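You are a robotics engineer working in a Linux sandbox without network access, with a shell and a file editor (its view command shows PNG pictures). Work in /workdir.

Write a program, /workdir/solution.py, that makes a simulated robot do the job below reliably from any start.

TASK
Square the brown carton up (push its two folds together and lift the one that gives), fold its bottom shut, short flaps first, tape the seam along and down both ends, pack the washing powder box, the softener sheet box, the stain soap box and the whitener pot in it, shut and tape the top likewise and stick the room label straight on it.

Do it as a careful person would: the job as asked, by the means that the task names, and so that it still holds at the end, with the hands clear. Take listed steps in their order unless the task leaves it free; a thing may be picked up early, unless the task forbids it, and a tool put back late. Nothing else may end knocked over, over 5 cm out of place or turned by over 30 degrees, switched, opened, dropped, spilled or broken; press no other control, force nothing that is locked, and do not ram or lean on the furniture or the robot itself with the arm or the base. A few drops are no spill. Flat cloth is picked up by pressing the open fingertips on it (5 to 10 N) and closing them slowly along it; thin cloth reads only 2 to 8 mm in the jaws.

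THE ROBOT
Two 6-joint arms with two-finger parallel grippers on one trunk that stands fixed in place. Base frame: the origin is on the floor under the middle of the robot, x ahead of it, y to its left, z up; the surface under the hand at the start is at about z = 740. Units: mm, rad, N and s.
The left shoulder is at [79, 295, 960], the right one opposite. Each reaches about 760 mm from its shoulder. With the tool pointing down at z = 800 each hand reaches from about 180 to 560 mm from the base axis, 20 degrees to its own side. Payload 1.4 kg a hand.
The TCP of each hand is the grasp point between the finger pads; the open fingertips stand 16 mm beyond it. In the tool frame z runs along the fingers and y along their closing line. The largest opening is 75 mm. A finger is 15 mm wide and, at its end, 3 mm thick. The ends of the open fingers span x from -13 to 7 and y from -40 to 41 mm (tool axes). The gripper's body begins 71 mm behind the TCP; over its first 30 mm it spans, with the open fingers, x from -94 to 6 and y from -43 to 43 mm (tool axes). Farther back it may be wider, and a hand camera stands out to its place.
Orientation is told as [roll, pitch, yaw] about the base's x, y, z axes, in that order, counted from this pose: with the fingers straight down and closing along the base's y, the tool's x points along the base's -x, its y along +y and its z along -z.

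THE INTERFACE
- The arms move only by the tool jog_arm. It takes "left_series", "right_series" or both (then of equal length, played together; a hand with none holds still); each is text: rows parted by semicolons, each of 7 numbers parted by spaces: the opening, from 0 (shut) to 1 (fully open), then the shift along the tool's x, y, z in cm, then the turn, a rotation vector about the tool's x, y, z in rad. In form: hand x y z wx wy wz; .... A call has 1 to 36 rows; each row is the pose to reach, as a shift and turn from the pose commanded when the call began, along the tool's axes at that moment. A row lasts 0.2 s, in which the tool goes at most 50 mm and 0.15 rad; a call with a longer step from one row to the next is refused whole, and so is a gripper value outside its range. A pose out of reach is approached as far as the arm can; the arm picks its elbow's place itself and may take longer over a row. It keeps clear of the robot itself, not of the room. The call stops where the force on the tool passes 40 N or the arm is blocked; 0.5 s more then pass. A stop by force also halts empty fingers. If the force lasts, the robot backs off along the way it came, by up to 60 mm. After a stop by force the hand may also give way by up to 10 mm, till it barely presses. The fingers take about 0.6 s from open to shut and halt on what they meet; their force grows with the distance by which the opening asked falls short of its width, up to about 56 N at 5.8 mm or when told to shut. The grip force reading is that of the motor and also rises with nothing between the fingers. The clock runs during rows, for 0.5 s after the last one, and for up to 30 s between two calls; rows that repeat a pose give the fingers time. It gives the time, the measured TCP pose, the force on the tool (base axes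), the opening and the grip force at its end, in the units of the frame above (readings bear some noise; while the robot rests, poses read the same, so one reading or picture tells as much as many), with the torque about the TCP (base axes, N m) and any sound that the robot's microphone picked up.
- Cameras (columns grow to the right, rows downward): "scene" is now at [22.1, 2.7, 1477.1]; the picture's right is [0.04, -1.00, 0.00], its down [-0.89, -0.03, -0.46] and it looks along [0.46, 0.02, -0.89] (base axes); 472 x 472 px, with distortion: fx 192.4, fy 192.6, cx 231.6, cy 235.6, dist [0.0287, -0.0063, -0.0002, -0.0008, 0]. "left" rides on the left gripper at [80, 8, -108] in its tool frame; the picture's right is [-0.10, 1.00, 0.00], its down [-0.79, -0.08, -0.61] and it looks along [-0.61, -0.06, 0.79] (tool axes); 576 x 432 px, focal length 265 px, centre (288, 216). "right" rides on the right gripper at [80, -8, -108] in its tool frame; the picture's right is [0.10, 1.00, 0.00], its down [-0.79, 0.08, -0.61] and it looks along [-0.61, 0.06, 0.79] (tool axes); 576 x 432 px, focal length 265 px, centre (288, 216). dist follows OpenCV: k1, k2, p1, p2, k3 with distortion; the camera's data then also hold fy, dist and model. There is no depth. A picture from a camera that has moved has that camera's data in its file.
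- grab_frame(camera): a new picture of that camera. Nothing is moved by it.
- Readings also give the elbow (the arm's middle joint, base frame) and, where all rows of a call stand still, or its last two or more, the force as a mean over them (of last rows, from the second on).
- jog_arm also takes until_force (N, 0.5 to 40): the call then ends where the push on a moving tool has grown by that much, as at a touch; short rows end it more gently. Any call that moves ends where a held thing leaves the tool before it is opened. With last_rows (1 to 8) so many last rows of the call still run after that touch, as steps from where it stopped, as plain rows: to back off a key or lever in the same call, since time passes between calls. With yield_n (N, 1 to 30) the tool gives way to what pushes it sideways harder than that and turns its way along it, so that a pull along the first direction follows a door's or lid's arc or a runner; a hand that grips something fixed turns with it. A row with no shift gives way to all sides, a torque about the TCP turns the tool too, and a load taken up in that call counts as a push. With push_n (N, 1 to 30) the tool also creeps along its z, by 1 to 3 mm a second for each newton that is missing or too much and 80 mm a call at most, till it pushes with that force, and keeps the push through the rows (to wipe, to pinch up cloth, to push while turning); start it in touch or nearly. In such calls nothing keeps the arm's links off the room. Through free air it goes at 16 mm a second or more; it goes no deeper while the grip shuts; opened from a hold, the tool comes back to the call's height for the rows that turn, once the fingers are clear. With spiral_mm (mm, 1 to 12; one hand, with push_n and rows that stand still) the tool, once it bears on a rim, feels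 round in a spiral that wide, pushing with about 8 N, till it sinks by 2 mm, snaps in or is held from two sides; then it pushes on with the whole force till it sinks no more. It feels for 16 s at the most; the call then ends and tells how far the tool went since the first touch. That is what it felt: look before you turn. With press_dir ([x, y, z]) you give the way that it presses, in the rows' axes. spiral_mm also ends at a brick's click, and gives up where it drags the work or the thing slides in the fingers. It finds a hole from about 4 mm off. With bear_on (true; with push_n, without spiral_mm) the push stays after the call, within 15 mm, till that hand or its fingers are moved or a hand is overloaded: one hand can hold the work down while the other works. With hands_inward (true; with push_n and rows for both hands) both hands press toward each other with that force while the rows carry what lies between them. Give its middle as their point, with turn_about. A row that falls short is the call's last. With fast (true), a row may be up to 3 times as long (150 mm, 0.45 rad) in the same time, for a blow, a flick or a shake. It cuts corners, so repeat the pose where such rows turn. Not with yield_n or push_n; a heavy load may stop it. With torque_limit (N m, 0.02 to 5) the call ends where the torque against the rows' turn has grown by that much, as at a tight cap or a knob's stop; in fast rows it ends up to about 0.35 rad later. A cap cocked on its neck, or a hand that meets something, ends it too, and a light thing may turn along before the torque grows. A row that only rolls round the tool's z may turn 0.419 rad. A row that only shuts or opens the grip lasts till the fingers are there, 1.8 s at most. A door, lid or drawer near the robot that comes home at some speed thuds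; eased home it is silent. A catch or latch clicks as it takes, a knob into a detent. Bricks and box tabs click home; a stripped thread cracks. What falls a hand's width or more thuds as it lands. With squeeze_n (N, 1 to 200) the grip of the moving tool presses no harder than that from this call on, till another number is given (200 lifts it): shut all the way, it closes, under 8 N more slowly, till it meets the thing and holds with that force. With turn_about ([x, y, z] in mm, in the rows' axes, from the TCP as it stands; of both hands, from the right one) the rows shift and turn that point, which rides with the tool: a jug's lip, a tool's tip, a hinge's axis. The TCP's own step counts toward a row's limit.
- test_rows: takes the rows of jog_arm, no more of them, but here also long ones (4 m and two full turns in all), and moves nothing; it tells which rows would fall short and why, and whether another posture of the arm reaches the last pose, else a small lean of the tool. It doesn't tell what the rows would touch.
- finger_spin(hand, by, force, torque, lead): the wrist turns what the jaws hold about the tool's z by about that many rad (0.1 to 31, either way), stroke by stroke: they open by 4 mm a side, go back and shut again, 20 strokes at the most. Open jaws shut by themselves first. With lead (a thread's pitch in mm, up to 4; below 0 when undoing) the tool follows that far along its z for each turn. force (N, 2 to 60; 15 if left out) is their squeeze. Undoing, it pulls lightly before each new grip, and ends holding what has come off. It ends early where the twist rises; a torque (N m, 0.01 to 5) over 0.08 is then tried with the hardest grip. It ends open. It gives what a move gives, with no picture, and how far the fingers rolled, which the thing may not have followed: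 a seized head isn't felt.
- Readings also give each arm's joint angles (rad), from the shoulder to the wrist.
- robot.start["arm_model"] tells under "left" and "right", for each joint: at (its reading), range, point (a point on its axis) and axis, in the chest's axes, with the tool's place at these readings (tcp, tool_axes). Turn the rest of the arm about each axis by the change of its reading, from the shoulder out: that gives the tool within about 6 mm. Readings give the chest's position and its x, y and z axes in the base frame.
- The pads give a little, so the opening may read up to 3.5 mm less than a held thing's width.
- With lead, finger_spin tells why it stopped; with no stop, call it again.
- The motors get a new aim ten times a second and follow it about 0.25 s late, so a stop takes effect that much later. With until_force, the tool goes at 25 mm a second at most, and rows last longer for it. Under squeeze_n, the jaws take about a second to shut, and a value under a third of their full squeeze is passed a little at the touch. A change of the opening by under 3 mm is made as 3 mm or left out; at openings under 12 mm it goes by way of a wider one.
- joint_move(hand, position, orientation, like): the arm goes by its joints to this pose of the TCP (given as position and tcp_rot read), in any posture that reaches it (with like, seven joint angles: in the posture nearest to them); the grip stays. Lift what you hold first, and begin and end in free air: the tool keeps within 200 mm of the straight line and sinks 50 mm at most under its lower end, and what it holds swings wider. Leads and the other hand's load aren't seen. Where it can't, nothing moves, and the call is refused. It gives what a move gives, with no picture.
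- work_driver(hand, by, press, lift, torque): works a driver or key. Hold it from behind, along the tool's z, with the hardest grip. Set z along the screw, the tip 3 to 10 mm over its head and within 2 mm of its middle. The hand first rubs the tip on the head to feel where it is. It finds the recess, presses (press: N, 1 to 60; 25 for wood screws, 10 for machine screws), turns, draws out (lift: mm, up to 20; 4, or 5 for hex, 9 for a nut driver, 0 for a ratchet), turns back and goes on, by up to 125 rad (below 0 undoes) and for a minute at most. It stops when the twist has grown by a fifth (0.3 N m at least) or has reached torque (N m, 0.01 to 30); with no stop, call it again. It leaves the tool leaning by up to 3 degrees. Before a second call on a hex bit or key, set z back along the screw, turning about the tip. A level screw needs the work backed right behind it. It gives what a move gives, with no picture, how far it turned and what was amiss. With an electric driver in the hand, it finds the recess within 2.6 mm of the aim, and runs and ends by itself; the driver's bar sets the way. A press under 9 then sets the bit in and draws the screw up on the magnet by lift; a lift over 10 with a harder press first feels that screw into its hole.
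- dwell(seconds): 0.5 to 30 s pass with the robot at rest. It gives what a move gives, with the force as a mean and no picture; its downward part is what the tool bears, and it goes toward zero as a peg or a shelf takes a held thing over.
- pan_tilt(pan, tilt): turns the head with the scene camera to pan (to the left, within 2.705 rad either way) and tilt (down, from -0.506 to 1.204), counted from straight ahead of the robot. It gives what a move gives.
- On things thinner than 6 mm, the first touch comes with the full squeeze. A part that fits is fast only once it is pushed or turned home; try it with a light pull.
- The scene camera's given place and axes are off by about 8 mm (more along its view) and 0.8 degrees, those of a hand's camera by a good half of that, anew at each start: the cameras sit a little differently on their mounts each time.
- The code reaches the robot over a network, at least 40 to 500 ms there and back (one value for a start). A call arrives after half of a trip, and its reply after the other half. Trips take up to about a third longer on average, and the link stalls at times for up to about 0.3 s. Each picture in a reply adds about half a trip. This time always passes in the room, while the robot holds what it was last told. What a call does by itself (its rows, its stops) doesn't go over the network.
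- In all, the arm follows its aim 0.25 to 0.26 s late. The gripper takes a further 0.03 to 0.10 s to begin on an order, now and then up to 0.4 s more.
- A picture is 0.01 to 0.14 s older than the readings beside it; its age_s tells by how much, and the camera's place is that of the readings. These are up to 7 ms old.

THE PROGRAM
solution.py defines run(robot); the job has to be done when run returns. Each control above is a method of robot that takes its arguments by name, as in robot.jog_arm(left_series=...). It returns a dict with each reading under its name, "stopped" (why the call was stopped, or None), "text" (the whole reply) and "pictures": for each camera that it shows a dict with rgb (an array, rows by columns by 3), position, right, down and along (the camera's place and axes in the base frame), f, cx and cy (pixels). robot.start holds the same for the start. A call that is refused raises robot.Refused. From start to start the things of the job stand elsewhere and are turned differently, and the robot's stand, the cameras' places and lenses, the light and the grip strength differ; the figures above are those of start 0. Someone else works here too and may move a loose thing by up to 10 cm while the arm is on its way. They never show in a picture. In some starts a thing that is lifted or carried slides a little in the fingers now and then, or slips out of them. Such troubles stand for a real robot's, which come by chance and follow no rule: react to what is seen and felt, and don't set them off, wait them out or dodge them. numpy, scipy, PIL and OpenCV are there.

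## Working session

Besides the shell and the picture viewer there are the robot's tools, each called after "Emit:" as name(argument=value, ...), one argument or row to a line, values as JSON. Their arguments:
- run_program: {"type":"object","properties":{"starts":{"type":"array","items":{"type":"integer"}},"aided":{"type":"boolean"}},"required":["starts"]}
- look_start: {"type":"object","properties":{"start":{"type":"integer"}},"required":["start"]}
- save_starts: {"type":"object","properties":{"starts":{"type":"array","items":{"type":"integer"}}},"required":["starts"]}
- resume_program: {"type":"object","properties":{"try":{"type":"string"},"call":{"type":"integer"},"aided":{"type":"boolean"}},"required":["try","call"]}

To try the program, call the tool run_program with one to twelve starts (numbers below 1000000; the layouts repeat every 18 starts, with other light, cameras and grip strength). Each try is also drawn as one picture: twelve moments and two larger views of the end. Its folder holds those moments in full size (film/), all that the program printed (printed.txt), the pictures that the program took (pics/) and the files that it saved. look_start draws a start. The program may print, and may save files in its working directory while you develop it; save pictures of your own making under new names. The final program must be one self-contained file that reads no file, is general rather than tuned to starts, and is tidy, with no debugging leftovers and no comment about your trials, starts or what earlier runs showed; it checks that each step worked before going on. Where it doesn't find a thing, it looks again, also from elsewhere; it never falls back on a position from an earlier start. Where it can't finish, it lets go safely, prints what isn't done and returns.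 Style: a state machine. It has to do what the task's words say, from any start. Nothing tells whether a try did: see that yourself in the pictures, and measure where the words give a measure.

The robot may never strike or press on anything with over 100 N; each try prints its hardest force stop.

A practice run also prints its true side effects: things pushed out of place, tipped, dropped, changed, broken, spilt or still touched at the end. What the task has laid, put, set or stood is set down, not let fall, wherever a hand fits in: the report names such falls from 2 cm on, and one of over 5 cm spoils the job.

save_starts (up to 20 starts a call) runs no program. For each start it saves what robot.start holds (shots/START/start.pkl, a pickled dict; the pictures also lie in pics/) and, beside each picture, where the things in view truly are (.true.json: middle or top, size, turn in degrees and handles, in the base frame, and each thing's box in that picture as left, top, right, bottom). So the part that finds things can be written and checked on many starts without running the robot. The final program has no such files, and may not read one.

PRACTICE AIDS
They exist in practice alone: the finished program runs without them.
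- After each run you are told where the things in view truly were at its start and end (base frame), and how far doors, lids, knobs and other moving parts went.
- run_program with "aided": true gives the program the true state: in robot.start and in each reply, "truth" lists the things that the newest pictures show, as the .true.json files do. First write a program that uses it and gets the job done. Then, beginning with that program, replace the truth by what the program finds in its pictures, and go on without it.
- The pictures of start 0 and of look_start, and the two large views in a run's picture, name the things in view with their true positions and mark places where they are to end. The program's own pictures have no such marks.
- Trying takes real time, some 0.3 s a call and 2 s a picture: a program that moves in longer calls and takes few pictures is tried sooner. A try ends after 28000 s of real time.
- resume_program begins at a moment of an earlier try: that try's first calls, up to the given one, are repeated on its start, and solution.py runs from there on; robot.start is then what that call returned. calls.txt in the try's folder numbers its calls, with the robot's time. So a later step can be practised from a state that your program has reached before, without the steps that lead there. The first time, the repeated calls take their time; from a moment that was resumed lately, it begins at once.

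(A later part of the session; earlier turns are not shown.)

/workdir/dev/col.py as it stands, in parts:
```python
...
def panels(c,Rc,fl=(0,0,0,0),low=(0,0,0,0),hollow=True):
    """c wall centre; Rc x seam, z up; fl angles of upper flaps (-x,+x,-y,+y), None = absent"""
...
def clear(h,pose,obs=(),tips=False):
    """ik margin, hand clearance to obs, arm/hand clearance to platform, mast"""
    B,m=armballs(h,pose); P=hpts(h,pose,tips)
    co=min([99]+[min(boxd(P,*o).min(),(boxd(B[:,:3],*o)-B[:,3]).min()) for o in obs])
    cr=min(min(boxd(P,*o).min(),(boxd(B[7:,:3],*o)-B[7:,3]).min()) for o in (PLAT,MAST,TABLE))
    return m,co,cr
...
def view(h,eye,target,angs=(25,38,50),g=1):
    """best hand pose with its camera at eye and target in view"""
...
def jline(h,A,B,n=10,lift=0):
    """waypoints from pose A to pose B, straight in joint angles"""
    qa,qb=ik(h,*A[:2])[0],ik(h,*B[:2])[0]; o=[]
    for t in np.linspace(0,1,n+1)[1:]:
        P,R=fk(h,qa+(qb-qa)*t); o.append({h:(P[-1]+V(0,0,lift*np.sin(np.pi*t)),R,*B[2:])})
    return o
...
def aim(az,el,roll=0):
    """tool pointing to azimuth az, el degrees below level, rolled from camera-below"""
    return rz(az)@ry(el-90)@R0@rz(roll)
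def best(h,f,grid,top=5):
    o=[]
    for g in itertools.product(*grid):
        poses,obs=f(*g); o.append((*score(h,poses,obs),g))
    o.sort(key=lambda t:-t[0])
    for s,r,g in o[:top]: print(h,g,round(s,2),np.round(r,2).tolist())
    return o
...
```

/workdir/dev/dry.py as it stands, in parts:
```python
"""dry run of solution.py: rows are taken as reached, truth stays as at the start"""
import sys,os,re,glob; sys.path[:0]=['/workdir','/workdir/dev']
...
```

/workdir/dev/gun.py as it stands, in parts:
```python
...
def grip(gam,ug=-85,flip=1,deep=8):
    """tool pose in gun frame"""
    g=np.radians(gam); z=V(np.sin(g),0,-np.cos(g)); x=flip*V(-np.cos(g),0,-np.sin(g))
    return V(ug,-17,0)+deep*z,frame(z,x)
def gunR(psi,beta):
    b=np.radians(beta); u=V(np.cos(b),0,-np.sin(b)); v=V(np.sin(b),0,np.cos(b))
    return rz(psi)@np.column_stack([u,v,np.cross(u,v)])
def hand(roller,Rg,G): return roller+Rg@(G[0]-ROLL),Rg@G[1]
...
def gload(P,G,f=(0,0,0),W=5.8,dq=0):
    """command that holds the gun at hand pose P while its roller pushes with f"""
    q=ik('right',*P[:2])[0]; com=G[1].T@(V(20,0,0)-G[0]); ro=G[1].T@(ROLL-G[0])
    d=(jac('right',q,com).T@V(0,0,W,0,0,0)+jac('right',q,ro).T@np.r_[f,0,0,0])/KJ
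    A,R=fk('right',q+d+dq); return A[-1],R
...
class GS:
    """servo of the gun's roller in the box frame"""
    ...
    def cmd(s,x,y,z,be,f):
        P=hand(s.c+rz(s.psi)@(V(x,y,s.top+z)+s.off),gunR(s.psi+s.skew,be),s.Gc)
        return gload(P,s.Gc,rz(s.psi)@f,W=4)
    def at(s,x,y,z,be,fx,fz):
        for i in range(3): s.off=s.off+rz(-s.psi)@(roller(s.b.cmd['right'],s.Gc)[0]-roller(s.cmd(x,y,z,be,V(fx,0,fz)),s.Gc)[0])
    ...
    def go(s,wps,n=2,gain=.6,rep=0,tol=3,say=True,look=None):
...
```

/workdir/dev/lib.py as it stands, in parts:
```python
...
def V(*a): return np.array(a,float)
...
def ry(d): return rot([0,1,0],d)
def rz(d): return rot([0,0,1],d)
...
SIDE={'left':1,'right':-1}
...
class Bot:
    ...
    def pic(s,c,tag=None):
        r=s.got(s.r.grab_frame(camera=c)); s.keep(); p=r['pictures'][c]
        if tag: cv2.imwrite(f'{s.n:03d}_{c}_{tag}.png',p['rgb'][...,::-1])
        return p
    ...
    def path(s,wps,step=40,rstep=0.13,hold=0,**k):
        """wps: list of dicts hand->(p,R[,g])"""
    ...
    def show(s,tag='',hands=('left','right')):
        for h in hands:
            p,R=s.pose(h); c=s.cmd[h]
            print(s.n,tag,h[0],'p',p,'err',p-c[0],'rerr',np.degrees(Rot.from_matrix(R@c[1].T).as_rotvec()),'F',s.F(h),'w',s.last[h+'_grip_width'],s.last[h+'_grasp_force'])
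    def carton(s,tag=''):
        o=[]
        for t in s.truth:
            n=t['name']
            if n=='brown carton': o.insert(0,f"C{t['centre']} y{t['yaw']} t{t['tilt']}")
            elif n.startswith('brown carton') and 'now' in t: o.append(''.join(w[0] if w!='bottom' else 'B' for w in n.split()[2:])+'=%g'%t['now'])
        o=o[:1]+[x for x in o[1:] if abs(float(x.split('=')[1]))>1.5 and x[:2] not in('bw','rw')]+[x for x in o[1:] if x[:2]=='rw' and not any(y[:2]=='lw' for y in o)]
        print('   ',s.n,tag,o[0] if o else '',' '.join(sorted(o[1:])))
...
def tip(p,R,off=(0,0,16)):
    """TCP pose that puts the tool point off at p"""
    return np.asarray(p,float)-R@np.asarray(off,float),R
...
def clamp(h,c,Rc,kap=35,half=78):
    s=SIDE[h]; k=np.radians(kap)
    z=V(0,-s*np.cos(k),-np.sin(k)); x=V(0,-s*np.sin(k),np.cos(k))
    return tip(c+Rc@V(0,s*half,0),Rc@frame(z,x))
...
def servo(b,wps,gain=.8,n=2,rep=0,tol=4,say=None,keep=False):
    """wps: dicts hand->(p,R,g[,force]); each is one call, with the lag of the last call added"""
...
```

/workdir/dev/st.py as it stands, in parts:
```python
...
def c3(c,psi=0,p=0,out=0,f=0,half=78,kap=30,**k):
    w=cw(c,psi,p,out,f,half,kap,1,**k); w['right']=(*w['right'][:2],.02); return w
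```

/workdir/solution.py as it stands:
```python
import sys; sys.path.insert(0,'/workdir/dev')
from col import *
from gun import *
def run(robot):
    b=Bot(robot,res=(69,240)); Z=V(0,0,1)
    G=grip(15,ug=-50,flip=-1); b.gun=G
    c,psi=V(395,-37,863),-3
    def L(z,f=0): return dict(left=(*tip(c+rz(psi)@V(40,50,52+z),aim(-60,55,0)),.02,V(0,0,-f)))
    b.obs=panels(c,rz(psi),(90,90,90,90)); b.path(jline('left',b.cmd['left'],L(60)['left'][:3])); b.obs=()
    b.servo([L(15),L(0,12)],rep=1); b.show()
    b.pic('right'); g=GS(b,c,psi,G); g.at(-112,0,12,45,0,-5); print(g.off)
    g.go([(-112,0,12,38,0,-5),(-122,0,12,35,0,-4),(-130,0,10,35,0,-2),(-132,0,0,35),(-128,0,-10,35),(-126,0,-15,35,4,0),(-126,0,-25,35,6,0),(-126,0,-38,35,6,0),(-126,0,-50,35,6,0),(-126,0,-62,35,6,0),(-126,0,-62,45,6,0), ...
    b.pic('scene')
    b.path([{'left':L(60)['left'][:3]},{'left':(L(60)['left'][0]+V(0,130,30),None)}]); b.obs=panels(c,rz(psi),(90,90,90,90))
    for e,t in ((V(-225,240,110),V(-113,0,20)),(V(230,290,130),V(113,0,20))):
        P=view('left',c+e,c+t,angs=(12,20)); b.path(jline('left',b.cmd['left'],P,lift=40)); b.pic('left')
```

```bash
cd /workdir && python - <<'EOF'
import sys; sys.path.insert(0,'/workdir/dev')
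from col import *
c=V(395,-37,863); obs=panels(c,rz(-3),(90,90,90,90))
for e in (V(230,290,130),V(200,200,150),V(190,150,200),V(200,250,60),V(180,120,220)):
  for a in (12,20,38,55,70):
    P=view('left',c+e,c+V(113,0,20),angs=(a,)); print(e,a,np.round(clear('left',P,obs,True),2),P[0])
EOF
```

```text
[230. 290. 130.] 12 [ -0.4  99.  129.8] [536.5 172.2 931.6]
[230. 290. 130.] 20 [ -0.3  99.  127.1] [549.3 158.7 933.7]
[230. 290. 130.] 38 [  0.   99.  167.5] [573.6 139.6 941.8]
[230. 290. 130.] 55 [  0.2  99.  137.9] [598.3 148.7 912.1]
[230. 290. 130.] 70 [  0.3  86.1 120.9] [605.1 173.4 886.3]
[200. 200. 150.] 12 [ -0.1  52.5 106.4] [531.3 101.4 911.7]
[200. 200. 150.] 20 [  0.   41.1 102.2] [537.9  85.4 919. ]
[200. 200. 150.] 38 [  0.2  34.  165.2] [545.6  62.5 938.2]
[200. 200. 150.] 55 [  0.3  38.5 140.7] [572.8  76.1 912.6]
[200. 200. 150.] 70 [  0.3  15.6 122.7] [598.1  94.7 897. ]
[190. 150. 200.] 12 [ -0.   50.5 165.4] [531.8  83.4 942.9]
[190. 150. 200.] 20 [ -0.   40.2 156.6] [536.7  65.6 946.6]
[190. 150. 200.] 38 [  0.2  28.4 191.2] [540.8  38.2 960.2]
[190. 150. 200.] 55 [  0.2  35.4 170.4] [571.6  55.4 942. ]
[190. 150. 200.] 70 [  0.2  18.6 161.5] [599.6  75.3 934.6]
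[200. 250.  60.] 12 [-0.1 66.  70.2] [507.3 119.  883. ]
[200. 250.  60.] 20 [ -0.1  57.5 159.2] [527.2  97.1 932.6]
[200. 250.  60.] 38 [  0.3  50.1 131.4] [545.1  90.5 897.6]
[200. 250.  60.] 55 [ 0.4 55.2 94.1] [558.7  99.  861.2]
[200. 250.  60.] 70 [ 0.5 22.7 66.6] [572.8 115.  833.4]
[180. 120. 220.] 12 [ -0.1  50.4 181.6] [530.   71.5 956.6]
[180. 120. 220.] 20 [ -0.1  42.8 183.3] [534.   53.2 958.3]
[180. 120. 220.] 38 [  0.2  29.9 200. ] [536.2  24.1 968.3]
[180. 120. 220.] 55 [  0.2  35.5 184.2] [568.8  42.3 954.8]
[180. 120. 220.] 70 [  0.1  22.4 180.7] [597.8  61.8 952. ]
```

```bash
cd /workdir && python - <<'EOF'
s=open('solution.py').read()
s=s.replace("for e,t in ((V(-225,240,110),V(-113,0,20)),(V(230,290,130),V(113,0,20))):","for e,t,a in ((V(-225,240,110),V(-113,0,20),12),(V(200,250,60),V(113,0,20),42)):").replace("angs=(12,20)","angs=(a,)")
open('solution.py','w').write(s)
EOF
python dev/dry.py | grep -o 'line.*\|dry ok.*\|!!.*\|Error.*'
```

```text
line [9] gun 4
line [12] r ik 0.06 obs 99@0/3 room 45
line [12] r ik 0.01 obs 99@0/3 room 45
dry ok, 37 s
```

Emit:
resume_program(
  try="069_start0",
  call=240,
  aided=true,
)

```text
start 0: the program ran to its end; ended at 454 s after 27 calls; force stops 0; side effects: kit gun is still touched; picture: runs/071_start0/film.png
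truly, at the start (base frame, mm): brown carton middle [308.0, -19.0, 742.0], turned -90.0 degrees; washing powder box middle [401.0, 391.0, 760.0], turned 145.0 degrees; brown carton inside top [266.0, -19.0, 818.0], turned -90.0 degrees; softener sheet box middle [352.0, 321.0, 757.0], turned 145.0 degrees; stain soap box middle [335.0, 222.0, 757.0], turned 145.0 degrees; whitener pot middle [264.0, 271.0, 764.0], turned 145.0 degrees; room label middle [550.0, -365.0, 815.0], turned -108.0 degrees; brown carton left bottom flap middle [226.0, 17.0, 748.0], turned to 0.0 degrees (shut 90.0, open 0.0); brown carton left wall middle [308.0, 16.0, 748.0], turned to 2.0 degrees (shut 90.0, open 0.0); brown carton front bottom flap middle [222.0, -18.0, 742.0], turned to 0.0 degrees (shut 90.0, open 0.0); brown carton left top flap middle [391.0, 16.0, 748.0], turned to 0.0 degrees (shut 90.0, open 0.0); brown carton front top flap middle [395.0, -19.0, 742.0], turned to 0.0 degrees (shut 90.0, open 0.0); brown carton back bottom flap middle [221.0, -168.0, 751.0], turned to 0.0 degrees (shut 90.0, open 0.0); brown carton back wall middle [307.0, -169.0, 751.0], turned to 178.0 degrees (shut 90.0, open 0.0); goods tray middle [350.0, 319.0, 746.0], turned 145.0 degrees; brown carton back top flap middle [394.0, -169.0, 751.0], turned to 0.0 degrees (shut 90.0, open 0.0)
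truly, at the end (base frame, mm): brown carton middle [415.0, 35.0, 864.0], turned -175.0 degrees; washing powder box middle [401.0, 391.0, 760.0], turned 145.0 degrees; brown carton inside top [421.0, -41.0, 906.0], turned -175.0 degrees; softener sheet box middle [352.0, 321.0, 757.0], turned 145.0 degrees; stain soap box middle [335.0, 222.0, 757.0], turned 145.0 degrees; whitener pot middle [264.0, 271.0, 764.0], turned 145.0 degrees; room label middle [550.0, -365.0, 815.0], turned -108.0 degrees; red tape gun middle [220.0, -77.0, 1131.0], turned -5.0 degrees; brown carton left wall middle [529.0, -33.0, 864.0], turned to 87.4 degrees (shut 90.0, open 0.0); brown carton left bottom flap middle [491.0, -34.0, 908.0], turned to 90.0 degrees (shut 90.0, open 0.0); brown carton front bottom flap middle [418.0, -3.0, 912.0], turned to 90.3 degrees (shut 90.0, open 0.0); brown carton left top flap middle [524.0, -33.0, 782.0], turned to 7.8 degrees (shut 90.0, open 0.0); carton leaflet middle [689.0, 12.0, 873.0], turned -91.0 degrees; brown carton front top flap middle [415.0, 35.0, 778.0], turned to 0.2 degrees (shut 90.0, open 0.0); brown carton back bottom flap middle [418.0, -80.0, 912.0], turned to 90.3 degrees (shut 90.0, open 0.0); brown carton right bottom flap middle [344.0, -49.0, 908.0], turned to 90.0 degrees (shut 90.0, open 0.0)
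truly, parts that move: brown carton left bottom flap turns from 90 (shut) to 0 (open) degrees: 0 at the start, 0 to 90 on the way, 90 at the end; brown carton left wall turns from 90 (shut) to 0 (open) degrees: 2 at the start, 2 to 87.4 on the way, 87.4 at the end; brown carton front bottom flap turns from 90 (shut) to 0 (open) degrees: 0 at the start, 0 to 90.3 on the way, 90.3 at the end; brown carton left top flap turns from 90 (shut) to 0 (open) degrees: 0 at the start, 0 to 7.8 on the way, 7.8 at the end; brown carton front top flap turns from 90 (shut) to 0 (open) degrees: 0 at the start, -4.3 to 0.2 on the way, 0.2 at the end; brown carton back bottom flap turns from 90 (shut) to 0 (open) degrees: 0 at the start, 0 to 90.3 on the way, 90.3 at the end; brown carton back wall turns from 90 (shut) to 0 (open) degrees: 178 at the start, 178 to 178 on the way, 178 at the end; brown carton back top flap turns from 90 (shut) to 0 (open) degrees: 0 at the start, 0 to 0 on the way, 0 at the end
 F [-1.2  3.3 19.6] w 1.3 0.0
244  r p [ 186.3  -22.3 1082.1] err [2.5 3.3 7.8] rerr [ 0.5 -1.8  0.6] F [2.2 0.7 1.7] w 21.8 56.0
[ 8.6 -0.9  2.3]
246 (-112, 0, 12, 38) [-115.4   -0.3    8.8] 40 [1.7 0.5 4.6]    246  C[403.0, 37.0, 864.0] y177.0 t90 bBf=90.3 fBf=90.3 ftf=-1.6 rBf=90 rw=87.4
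247 (-122, 0, 12, 35) [-129.2  -14.3  -19.9] 40 [ 2.3 -0.3 -0.2]    247  C[405.0, 34.0, 864.0] y177.0 t90 bBf=90.3 fBf=90.3 ftf=-3.1 rBf=90 rw=87.4
248 (-130, 0, 10, 35) [-128.6   -2.9  -16.1] 38 [ 1.4 -1.3 -3.4]    248  C[405.0, 34.0, 864.0] y177.0 t90 bBf=90.3 fBf=90.3 ftf=-3.3 rBf=90 rw=87.4
249 (-132, 0, 0, 35) [-126.2    9.6   -0.2] 37 [ 0.6 -0.7  0.5]    249  C[405.0, 34.0, 864.0] y177.0 t90 bBf=90.3 fBf=90.3 ftf=-3.4 rBf=90 rw=87.4
250 (-128, 0, -10, 35) [-123.8    3.2  -13.4] 37 [1.4 3.2 0.1]    250  C[405.0, 34.0, 864.0] y177.0 t90 bBf=90.3 fBf=90.3 ftf=-3.6 rBf=90 rw=87.4
251 (-126, 0, -15, 35) [-115.6   -3.5  -10.3] 36 [-0.1  3.   0.2]    251  C[410.0, 29.0, 864.0] y178.0 t90 bBf=90.3 fBf=90.3 ftf=-4.3 rBf=90 rw=87.4
252 (-126, 0, -25, 35) [-112.8   -2.9  -15.1] 35 [-4.2 -0.3  0.2]    252  C[412.0, 28.0, 864.0] y178.0 t90 bBf=90.3 fBf=90.3 ftf=-4.3 rBf=90 rw=87.4
253 (-126, 0, -38, 35) [-111.7   -2.   -34.3] 34 [-5.3 -1.5  1.2]    253  C[413.0, 27.0, 864.0] y178.0 t90 bBf=90.3 fBf=90.3 ftf=-4.3 rBf=90 rw=87.4
254 (-126, 0, -50, 35) [-110.7   -1.9  -47.3] 34 [-4.2 -1.9  0.2]    254  C[413.0, 27.0, 864.0] y178.0 t90 bBf=90.3 fBf=90.3 ftf=-4.3 rBf=90 rw=87.4
255 (-126, 0, -62, 35) [-110.9    0.2  -62.1] 35 [-5.7 -1.5  0.7]    255  C[414.0, 26.0, 864.0] y179.0 t90 bBf=90.3 fBf=90.3 ftf=-4.3 rBf=90 rw=87.4
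256 (-126, 0, -62, 45) [-92.9  -6.7 -66.2] 42 [ -4.1   3.  -10.5]    256  C[430.0, 23.0, 864.0] y-178.0 t90 bBf=90.3 fBf=90.3 ftf=-2.7 rBf=90 rw=87.4
  # 257 ['heard: snap']
257 (-126, 0, -62, 55) [-90.9  -3.  -64.5] 51 [-8.  -3.7 -9.1]    257  C[434.0, 25.0, 864.0] y-178.0 t90 bBf=90.3 fBf=90.3 rBf=90 rw=87.4
258 (-150, 0, -50, 55) [-145.7   10.4  -70.9] 55 [ 1.   1.3 -9.6]    258  C[434.0, 25.0, 864.0] y-178.0 t90 bBf=90.3 fBf=90.3 rBf=90 rw=87.4
259 (-160, 0, 0, 60) [-156.4   10.9    2.5] 59 [-2.2 -1.4 -7.8]    259  C[434.0, 25.0, 864.0] y-178.0 t90 bBf=90.3 fBf=90.3 rBf=90 rw=87.4
260 (-160, 0, 50, 65) [-159.1    2.8   50.8] 64 [-1.9 -0.6 -8.7]    260  C[434.0, 25.0, 864.0] y-178.0 t90 bBf=90.3 fBf=90.3 rBf=90 rw=87.4
261 (-160, -50, 70, 65) [-160.9  -51.9   65.2] 66 [-1.2  1.1 -9.2]    261  C[434.0, 25.0, 864.0] y-178.0 t90 bBf=90.3 fBf=90.3 rBf=90 rw=87.4
```

```bash
cd /workdir && python - <<'EOF'
import cv2,numpy as np,glob
f=sorted(glob.glob('runs/071_start0/pics/*left.png'))[-2:]
o=[cv2.imread(x)[::-1,::-1] for x in f]
o=[cv2.resize((255*(a/255.)**.6).astype(np.uint8),None,fx=1.3,fy=1.3,interpolation=cv2.INTER_CUBIC) for a in o]
a=cv2.imread(sorted(glob.glob('runs/071_start0/pics/*scene.png'))[-1])[150:280,200:290]; o.append(cv2.resize(a,(388,o[0].shape[0]),interpolation=cv2.INTER_CUBIC))
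cv2.imwrite('/tmp/v.png',np.hstack(o))
EOF
```

```text
(no output)
```

View /tmp/v.png

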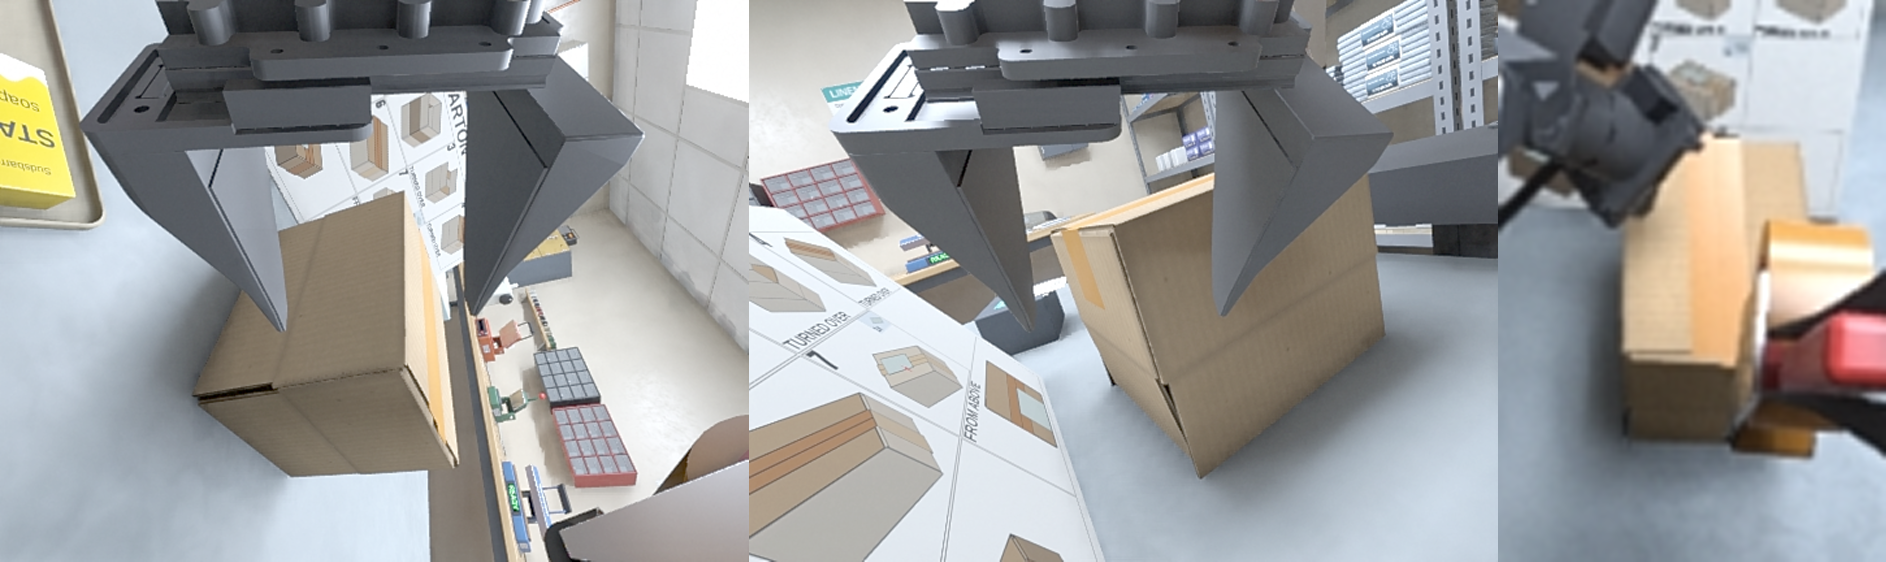

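```bash
cd /workdir
cat > solution.py <<'EOF'
import sys; sys.path.insert(0,'/workdir/dev')
from col import *
from gun import *
def run(robot):
    b=Bot(robot,res=(69,240)); Z=V(0,0,1)
    G=grip(15,ug=-50,flip=-1); b.gun=G
    c,psi=V(395,-37,863),-3
    def L(z,f=0): return dict(left=(*tip(c+rz(psi)@V(70,0,52+z),aim(-75,50,0)),.02,V(0,0,-f)))
    b.obs=panels(c,rz(psi),(90,90,90,90)); b.path(jline('left',b.cmd['left'],L(60)['left'][:3])); b.obs=()
    b.servo([L(15),L(0,15)]); b.show()
    b.pic('right'); g=GS(b,c,psi,G); g.at(-112,0,12,45,0,-5); print(g.off)
    g.go([(-105,0,12,38,0,-9),(-114,0,12,35,0,-9),(-120,0,10,35,1,-6),(-126,0,-10,35,6,0),(-126,0,-15,35,11,0),(-126,0,-30,35,11,0),(-126,0,-45,35,11,0),(-126,0,-60,35,11,0),(-126,0,-35,35,11,0),(-126,0,-10,35,11,0),(-140,0,-10,40),(-140,0,40,55),(-80,0,40,70)])
    b.pic('scene'); b.pic('left')
    b.path([{'left':L(60)['left'][:3]},{'left':(L(60)['left'][0]+V(0,200,30),None)}])
    g.skew=-8
    g.go([(-40,0,40,85),(-10,0,40,100),(0,0,25,100),(0,0,12,100,0,-7),(-25,0,12,100,0,-7),(-50,0,12,100,0,-7),(-50,0,12,112,0,-7),(-25,0,12,112,0,-7),(-50,0,12,112,0,-7),(-75,0,12,112,0,-7),(-75,0,12,124,0,-7),(-50,0,12,124,0,-7),(-75,0,12,124,0,-7),(-100,0,12,124,0,-7),(-100,0,12,135,0,-7),(-100,0,50,125)],n=3)
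    b.pic('scene')
EOF
python dev/dry.py | grep -o 'line.*\|dry ok.*\|!!.*\|Error.*'
```

```text
line [9] gun 4
line [12] r ik 0.08 obs 99@0/3 room 51
line [12] r ik 0.02 obs 99@0/3 room 51
line [12] r ik 0.07 obs 99@0/3 room 51
dry ok, 46 s
```

Emit:
resume_program(
  try="069_start0",
  call=240,
  aided=true,
)

```text
start 0: the program ran to its end; ended at 464 s after 37 calls; force stops 0; side effects: kit gun is still touched; picture: runs/072_start0/film.png
truly, at the start (base frame, mm): brown carton middle [308.0, -19.0, 742.0], turned -90.0 degrees; washing powder box middle [401.0, 391.0, 760.0], turned 145.0 degrees; brown carton inside top [266.0, -19.0, 818.0], turned -90.0 degrees; softener sheet box middle [352.0, 321.0, 757.0], turned 145.0 degrees; stain soap box middle [335.0, 222.0, 757.0], turned 145.0 degrees; whitener pot middle [264.0, 271.0, 764.0], turned 145.0 degrees; room label middle [550.0, -365.0, 815.0], turned -108.0 degrees; brown carton left bottom flap middle [226.0, 17.0, 748.0], turned to 0.0 degrees (shut 90.0, open 0.0); brown carton left wall middle [308.0, 16.0, 748.0], turned to 2.0 degrees (shut 90.0, open 0.0); brown carton front bottom flap middle [222.0, -18.0, 742.0], turned to 0.0 degrees (shut 90.0, open 0.0); brown carton left top flap middle [391.0, 16.0, 748.0], turned to 0.0 degrees (shut 90.0, open 0.0); brown carton front top flap middle [395.0, -19.0, 742.0], turned to 0.0 degrees (shut 90.0, open 0.0); brown carton back bottom flap middle [221.0, -168.0, 751.0], turned to 0.0 degrees (shut 90.0, open 0.0); brown carton back wall middle [307.0, -169.0, 751.0], turned to 178.0 degrees (shut 90.0, open 0.0); goods tray middle [350.0, 319.0, 746.0], turned 145.0 degrees; brown carton back top flap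 middle [394.0, -169.0, 751.0], turned to 0.0 degrees (shut 90.0, open 0.0)
truly, at the end (base frame, mm): brown carton middle [428.0, 44.0, 864.0], turned 178.0 degrees; washing powder box middle [401.0, 391.0, 760.0], turned 145.0 degrees; brown carton inside top [426.0, -33.0, 906.0], turned 178.0 degrees; softener sheet box middle [352.0, 321.0, 757.0], turned 145.0 degrees; stain soap box middle [335.0, 222.0, 757.0], turned 145.0 degrees; whitener pot middle [264.0, 271.0, 764.0], turned 145.0 degrees; room label middle [550.0, -365.0, 815.0], turned -108.0 degrees; red tape gun middle [420.0, -49.0, 1041.0], turned 173.0 degrees; brown carton back bottom flap middle [418.0, -71.0, 912.0], turned to 90.3 degrees (shut 90.0, open 0.0); brown carton front bottom flap middle [427.0, 6.0, 912.0], turned to 90.3 degrees (shut 90.0, open 0.0); brown carton right bottom flap middle [349.0, -32.0, 908.0], turned to 90.1 degrees (shut 90.0, open 0.0); brown carton left wall middle [535.0, -36.0, 864.0], turned to 87.4 degrees (shut 90.0, open 0.0); brown carton right wall middle [311.0, -29.0, 864.0], turned to 87.4 degrees (shut 90.0, open 0.0); goods tray middle [350.0, 319.0, 746.0], turned 145.0 degrees; carton leaflet middle [689.0, 12.0, 873.0], turned -91.0 degrees; brown carton right top flap middle [312.0, -29.0, 782.0], turned to 0.9 degrees (shut 90.0, open 0.0)
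truly, parts that move: brown carton left bottom flap turns from 90 (shut) to 0 (open) degrees: 0 at the start, 0 to 0 on the way, 0 at the end; brown carton left wall turns from 90 (shut) to 0 (open) degrees: 2 at the start, 2 to 87.4 on the way, 87.4 at the end; brown carton front bottom flap turns from 90 (shut) to 0 (open) degrees: 0 at the start, 0 to 90.4 on the way, 90.3 at the end; brown carton left top flap turns from 90 (shut) to 0 (open) degrees: 0 at the start, 0 to 0 on the way, 0 at the end; brown carton front top flap turns from 90 (shut) to 0 (open) degrees: 0 at the start, -1.5 to 0.1 on the way, -1 at the end; brown carton back bottom flap turns from 90 (shut) to 0 (open) degrees: 0 at the start, 0 to 90.3 on the way, 90.3 at the end; brown carton back wall turns from 90 (shut) to 0 (open) degrees: 178 at the start, 178 to 178 on the way, 178 at the end; brown carton back top flap turns from 90 (shut) to 0 (open) degrees: 0 at the start, 0 to 0 on the way, 0 at the end
  -2.  -10.6]    257  C[449.0, 30.0, 864.0] y177.0 t90 bBf=90.3 fBf=90.3 rBf=90.2 rw=87.4
261 (-40, 0, 40, 85) [-38.4  -0.8  36.8] 84 [ -6.4  -1.2 -11. ]    261  C[426.0, 42.0, 864.0] y178.0 t90 bBf=90.3 fBf=90.3 lw=87.4 rBf=90.2
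  # 262 ['heard: snap']
262 (-10, 0, 40, 100) [-10.7   1.8  37.4] 98 [ -9.8  -1.2 -12. ]    262  C[426.0, 42.0, 864.0] y178.0 t90 bBf=90.3 fBf=90.3 lw=87.4 rBf=90.2
263 (0, 0, 25, 100) [-12.9  -2.7  30.2] 100 [-7.8 -0.1 -8.3]    263  C[426.0, 42.0, 864.0] y178.0 t90 bBf=90.3 fBf=90.3 lw=87.4 rBf=90.2
  # 264 ['heard: rip']
264 (0, 0, 12, 100) [-6.7 -4.9 11.7] 101 [4.1 0.1 6.3]    264  C[426.0, 42.0, 864.0] y178.0 t90 bBf=90.3 fBf=90.3 lw=87.4 rBf=90.2
265 (-25, 0, 12, 100) [-6.7  3.  10.8] 99 [10.3 -0.7  8. ]    265  C[426.0, 42.0, 864.0] y178.0 t90 bBf=90.3 fBf=90.3 lw=87.4 rBf=90.2
  # 266 ['heard: rip']
266 (-50, 0, 12, 100) [-40.8  -5.   11.2] 98 [ 8.6 -0.7  8.3]    266  C[426.0, 42.0, 864.0] y178.0 t90 bBf=90.3 fBf=90.3 lw=87.4 rBf=90.2
267 (-50, 0, 12, 112) [-40.7   7.7  11.6] 107 [-7.9 -0.7 -1.1]    267  C[426.0, 42.0, 864.0] y178.0 t90 bBf=90.3 fBf=90.3 lw=87.4 rBf=90.2
268 (-25, 0, 12, 112) [-39.3   0.7  10.1] 110 [-10.3   1.4  -4. ]    268  C[426.0, 42.0, 864.0] y178.0 t90 bBf=90.3 fBf=90.3 lw=87.4 rBf=90.1
  # 269 ['heard: rip']
269 (-50, 0, 12, 112) [-57.8   1.5  10.5] 112 [11.4 -1.4  7.3]    269  C[426.0, 42.0, 864.0] y178.0 t90 bBf=90.3 fBf=90.3 lw=87.4 rBf=90.1
  # 270 ['heard: rip']
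270 (-75, 0, 12, 112) [-79.9  -1.4  11.5] 113 [10.1 -1.6  8.1]    270  C[425.0, 43.0, 864.0] y178.0 t90 bBf=90.3 fBf=90.3 lw=87.4 rBf=90.1
271 (-75, 0, 12, 124) [-78.4  -0.9  12.1] 122 [-9.1  1.9 -2.6]    271  C[426.0, 42.0, 864.0] y178.0 t90 bBf=90.3 fBf=90.3 lw=87.4 rBf=90.1
  # 272 ['heard: rip']
272 (-50, 0, 12, 124) [-56.5   0.4  11.9] 124 [-13.4   2.4  -4.7]    272  C[426.0, 42.0, 864.0] y178.0 t90 bBf=90.3 fBf=90.3 lw=87.4 rBf=90.1
  # 273 ['heard: rip']
273 (-75, 0, 12, 124) [-85.3  -5.7  10.8] 127 [12.5 -1.6  6.7]    273  C[425.0, 43.0, 865.0] y178.0 t90 bBf=90.3 fBf=90.3 lw=87.4 rBf=90.1
  # 274 ['heard: snap']
274 (-100, 0, 12, 124) [-93.4  -5.2   4.7] 125 [11.5 -3.   6.6]    274  C[428.0, 43.0, 864.0] y178.0 t90 bBf=90.3 fBf=90.3 lw=87.4 rBf=90.1
275 (-100, 0, 12, 135) [-89.8   0.3   9.6] 129 [-11.9   1.6   2. ]    275  C[428.0, 45.0, 864.0] y178.0 t90 bBf=90.3 fBf=90.3 lw=87.4 rBf=90.1
276 (-100, 0, 50, 125) [-95.6  -1.   37.7] 124 [ 2.5 -1.3 -5.2]    276  C[428.0, 44.0, 864.0] y178.0 t90 bBf=90.3 fBf=90.3 lw=87.4 rBf=90.1
```

```bash
cd /workdir && head -22 runs/072*/printed.txt | cut -c1-110; python - <<'EOF'
import cv2,numpy as np,glob
f=sorted(glob.glob('/workdir/runs/072_start0/pics/*scene.png'))[-2:]
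cv2.imwrite('/tmp/v.png',np.hstack([cv2.resize(cv2.imread(x)[140:290,180:310],None,fx=4,fy=4,interpolation=cv2.INTER_CUBIC) for x in f]))
EOF
```

```text
243  l p [456.5 -20.5 925.5] err [ 35.7 -29.   81.4] rerr [-10.3 -10.5  -1.4] F [-0.4  1.6 20.9] w 1.7 0.5
243  r p [ 186.3  -22.3 1082.1] err [2.5 3.3 7.8] rerr [ 0.5 -1.8  0.6] F [3.1 2.1 2.3] w 21.8 55.7
[ 8.6 -0.9  2.3]
245 (-105, 0, 12, 38) [-104.5   -1.6   10.9] 40 [0.7 0.1 8. ]    245  C[403.0, 37.0, 864.0] y177.0 t90 bBf=90.
246 (-114, 0, 12, 35) [-134.   -34.5  -49.9] 41 [-0.7 -0.4 -2.6]    246  C[404.0, 37.0, 864.0] y177.0 t90 bBf=
247 (-120, 0, 10, 35) [-127.1  -26.3  -61.2] 42 [-3.9 -3.6 -7.5]    247  C[404.0, 37.0, 864.0] y177.0 t90 bBf=
  # 248 ['heard: rip']
248 (-126, 0, -10, 35) [-106.    23.9  -26.2] 38 [-6.8 -3.3 -6.5]    248  C[420.0, 30.0, 864.0] y178.0 t90 bBf
249 (-126, 0, -15, 35) [-90.3  19.7   4.5] 35 [-6.7  1.7 -6.1]    249  C[433.0, 29.0, 874.0] y178.0 t90 bBf=90
250 (-126, 0, -30, 35) [-84.5  10.9  -3.1] 33 [-7.2  6.   1.1]    250  C[437.0, 29.0, 877.0] y178.0 t90 bBf=90
  # 251 ['heard: rip']
251 (-126, 0, -45, 35) [-77.5  -7.5 -37.2] 32 [-7.4  0.   0.2]    251  C[449.0, 30.0, 864.0] y177.0 t90 bBf=90
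  # 252 ['heard: rip']
252 (-126, 0, -60, 35) [-79.3  -3.5 -56.5] 33 [-9.3 -1.5  1.4]    252  C[449.0, 30.0, 864.0] y177.0 t90 bBf=90
253 (-126, 0, -35, 35) [-77.9  -4.8 -50.1] 33 [ -6.9   2.5 -10. ]    253  C[449.0, 30.0, 864.0] y177.0 t90 bBf
  # 254 ['heard: rip']
254 (-126, 0, -10, 35) [-78.6   2.5 -12.5] 33 [-6.   3.3 -9.7]    254  C[449.0, 30.0, 864.0] y177.0 t90 bBf=90
255 (-140, 0, -10, 40) [-108.8    3.8  -32.1] 40 [ 0.2  0.9 -9.6]    255  C[449.0, 30.0, 864.0] y177.0 t90 bBf
256 (-140, 0, 40, 55) [-124.4   12.1   35.6] 54 [-2.7 -1.5 -9. ]    256  C[449.0, 30.0, 864.0] y177.0 t90 bBf=
257 (-80, 0, 40, 70) [-73.6  -4.5  32.8] 70 [ -4.4  -2.  -10.6]    257  C[449.0, 30.0, 864.0] y177.0 t90 bBf=9
261 (-40, 0, 40, 85) [-38.4  -0.8  36.8] 84 [ -6.4  -1.2 -11. ]    261  C[426.0, 42.0, 864.0] y178.0 t90 bBf=9
  # 262 ['heard: snap']
```

View /tmp/v.png

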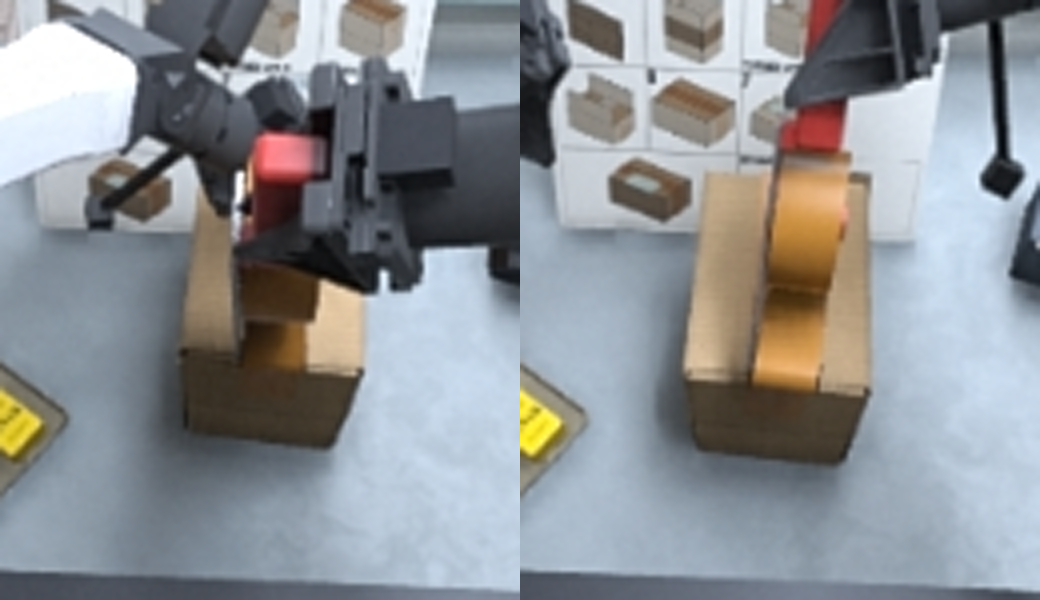

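```bash
cd /workdir
python - <<'EOF'
import cv2,numpy as np
o=[cv2.resize(cv2.imread(f'/workdir/shots/{i}/pics/000_scene.png')[110:310,85:385],None,fx=1.05,fy=1.05,interpolation=cv2.INTER_CUBIC) for i in range(18)]
cv2.imwrite('/tmp/v.png',np.vstack([np.hstack(o[i:i+5] if i<15 else o[15:]+o[:2]) for i in (0,5,10,15)]))
EOF
```

```text
(no output)
```

View /tmp/v.png

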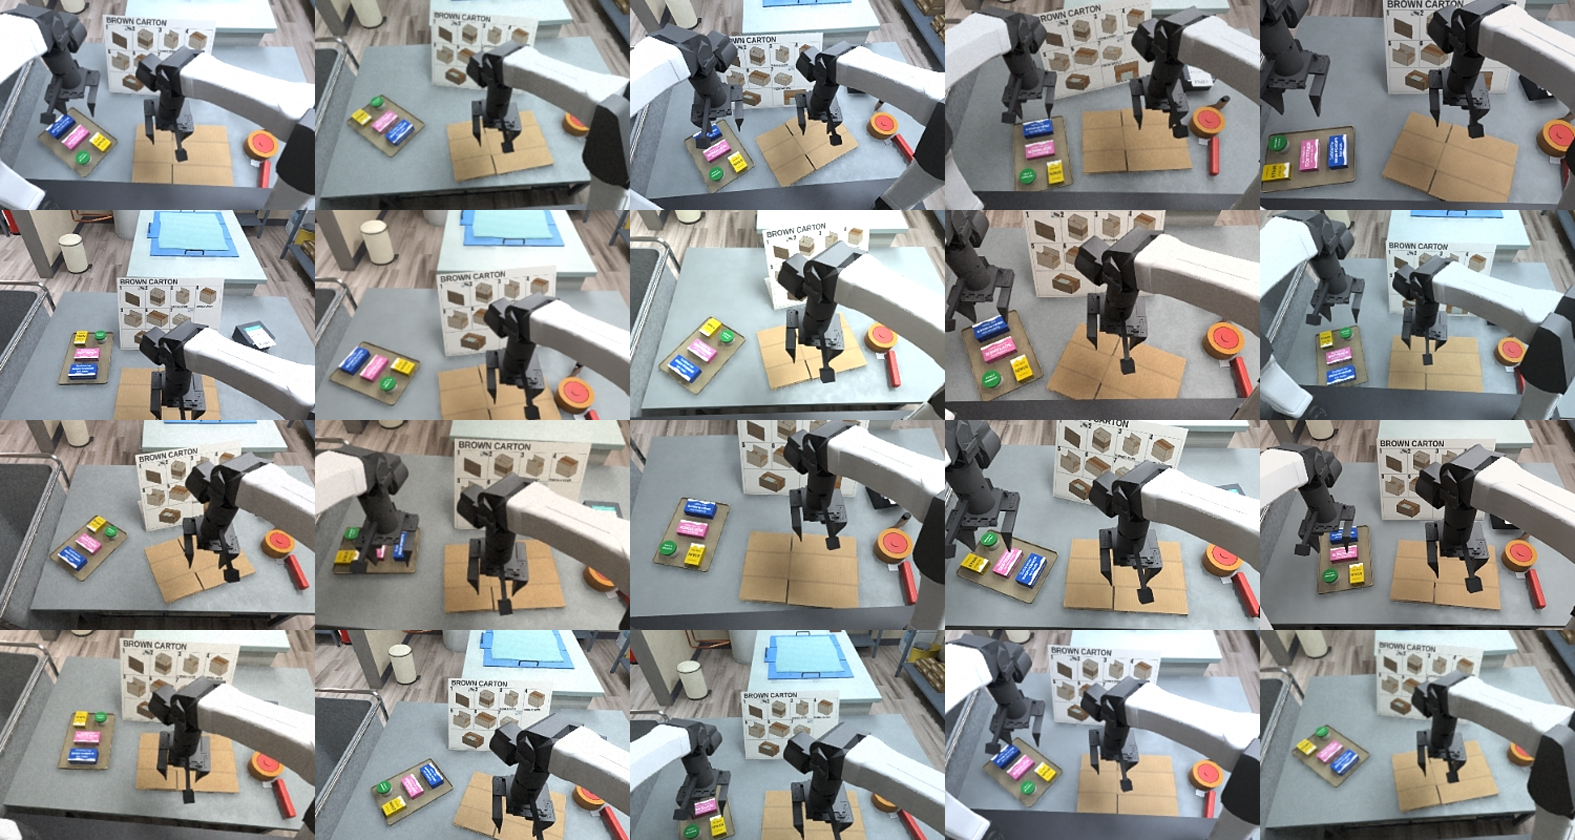

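```bash
cd /workdir && cat > /tmp/a.py <<'EOF'
import sys; sys.path.insert(0,'/workdir/dev')
from col import *
for cx in (380,410):
  for h in SIDE:
    def f(kap,p0):
        P=[(*clamp(h,V(cx,-35,z),ry(p0+t),kap,78),1 if h=='left' else 0) for t,z in ((0,855),(0,915),(30,915),(60,915),(90,915),(90,850),(90,795))]
        return P,()
    print(cx); best(h,f,[range(15,60,5),range(-80,-10,5)],top=4)
EOF
python /tmp/a.py
```

```text
380
left (45, -50) 0.09 [0.09, 99.0, 18.08]
left (40, -45) 0.09 [0.09, 99.0, 7.87]
left (45, -55) 0.08 [0.08, 99.0, 22.63]
left (45, -60) 0.08 [0.08, 99.0, 27.04]
380
right (40, -60) 0.24 [0.24, 99.0, 19.57]
right (45, -60) 0.19 [0.19, 99.0, 29.21]
right (35, -65) 0.15 [0.15, 99.0, 12.27]
right (50, -60) 0.14 [0.14, 99.0, 38.89]
410
left (45, -55) 0.12 [0.12, 99.0, 22.63]
left (45, -65) 0.12 [0.12, 99.0, 30.69]
left (45, -60) 0.11 [0.11, 99.0, 27.04]
left (40, -65) 0.11 [0.11, 99.0, 22.25]
410
right (40, -65) 0.24 [0.24, 99.0, 22.25]
right (45, -65) 0.21 [0.21, 99.0, 32.34]
right (50, -65) 0.16 [0.16, 99.0, 42.47]
right (40, -60) 0.16 [0.16, 99.0, 19.57]
```

```bash
cd /workdir && cat >> dev/st.py <<'EOF'
def turn(b,c,psi,goal,z1,lift,f=9,kap=42,p0=-62):
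    Z=V(0,0,1); G=V(*goal,0); top=c[2]+lift
    def w(c,psi=0,t=0,out=0,f=0,**k): return c3(c,psi,p0+t,out,f,kap=kap,**k)
    b.path([w(c+90*Z,psi,20,70),w(c,psi,0,30)],hold=1); b.obs=()
    b.path([w(c,psi,0,0,n=3),w(c,psi,0,0,f,n=3)],hold=2); b.show(); b.carton()
    b.path([w(G+top*Z,0,0,0,f,n=6)],hold=1); b.carton()
    for T in ((8,16,24,32,40,48),(56,64,72,80,90)): b.path([w(G+top*Z,0,t,0,f,n=2) for t in T],hold=1); b.carton()
    b.show()
    b.path([w(G+(z1-8)*Z,0,90,0,f,step=12)],hold=2); b.show(); b.carton()
    b.path([w(G+z1*Z,0,90,0,0,n=4),w(G+(z1+10)*Z,0,90,40,n=3),w(G+(z1+80)*Z,0,60,70)],hold=1); b.carton()
EOF
cat > solution.py <<'EOF'
import sys; sys.path.insert(0,'/workdir/dev')
from col import *
from gun import *
def run(robot):
    b=Bot(robot,res=(72,277)); Z=V(0,0,1)
    G=grip(15,ug=-50,flip=-1); b.gun=G
    c,psi=V(423,-33,863),-2; b.obs=panels(c,rz(psi),(90,90,90,90))
    gc,yaw=V(330,-480,769),55; P=(gc+rz(yaw)@G[0],rz(yaw)@G[1])
    b.path([dict(right=gload(hand(c+V(-40,-20,120),gunR(-10,75),G),G,W=4))])
    b.path(jline('right',b.cmd['right'],gload((P[0]+V(0,40,110),P[1]),G,W=4),lift=30),hold=1)
    b.path([dict(right=gload((P[0]+30*Z,P[1]),G,W=4)),dict(right=P,step=8)],hold=2); b.show(hands=['right']); b.gun=None
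    b.path([dict(right=(None,None,1),n=4),dict(right=(P[0]+120*Z,P[1]))]); b.pic('scene')
    W=c3(c+90*Z,psi,-42,70,kap=42)
    for h in SIDE: b.path(jline(h,b.cmd[h],W[h]))
    turn(b,V(423,-33,860),psi,(400,-10),853.7,55); b.pic('scene')
    b.obs=panels(V(397,-10,854),ry(90),(90,90,90,90))
    turn(b,V(400,-10,853.7),0,(400,-10),795,25); b.pic('scene')
EOF
python dev/dry.py | grep -o 'line.*\|dry ok.*\|!!.*\|Error.*'
```

```text
line [11] r ik 0.64 obs 99@0/11 room 2; gun 0
line [12] r ik 0.49 obs 99@0/7 room 2
dry ok, 57 s
```

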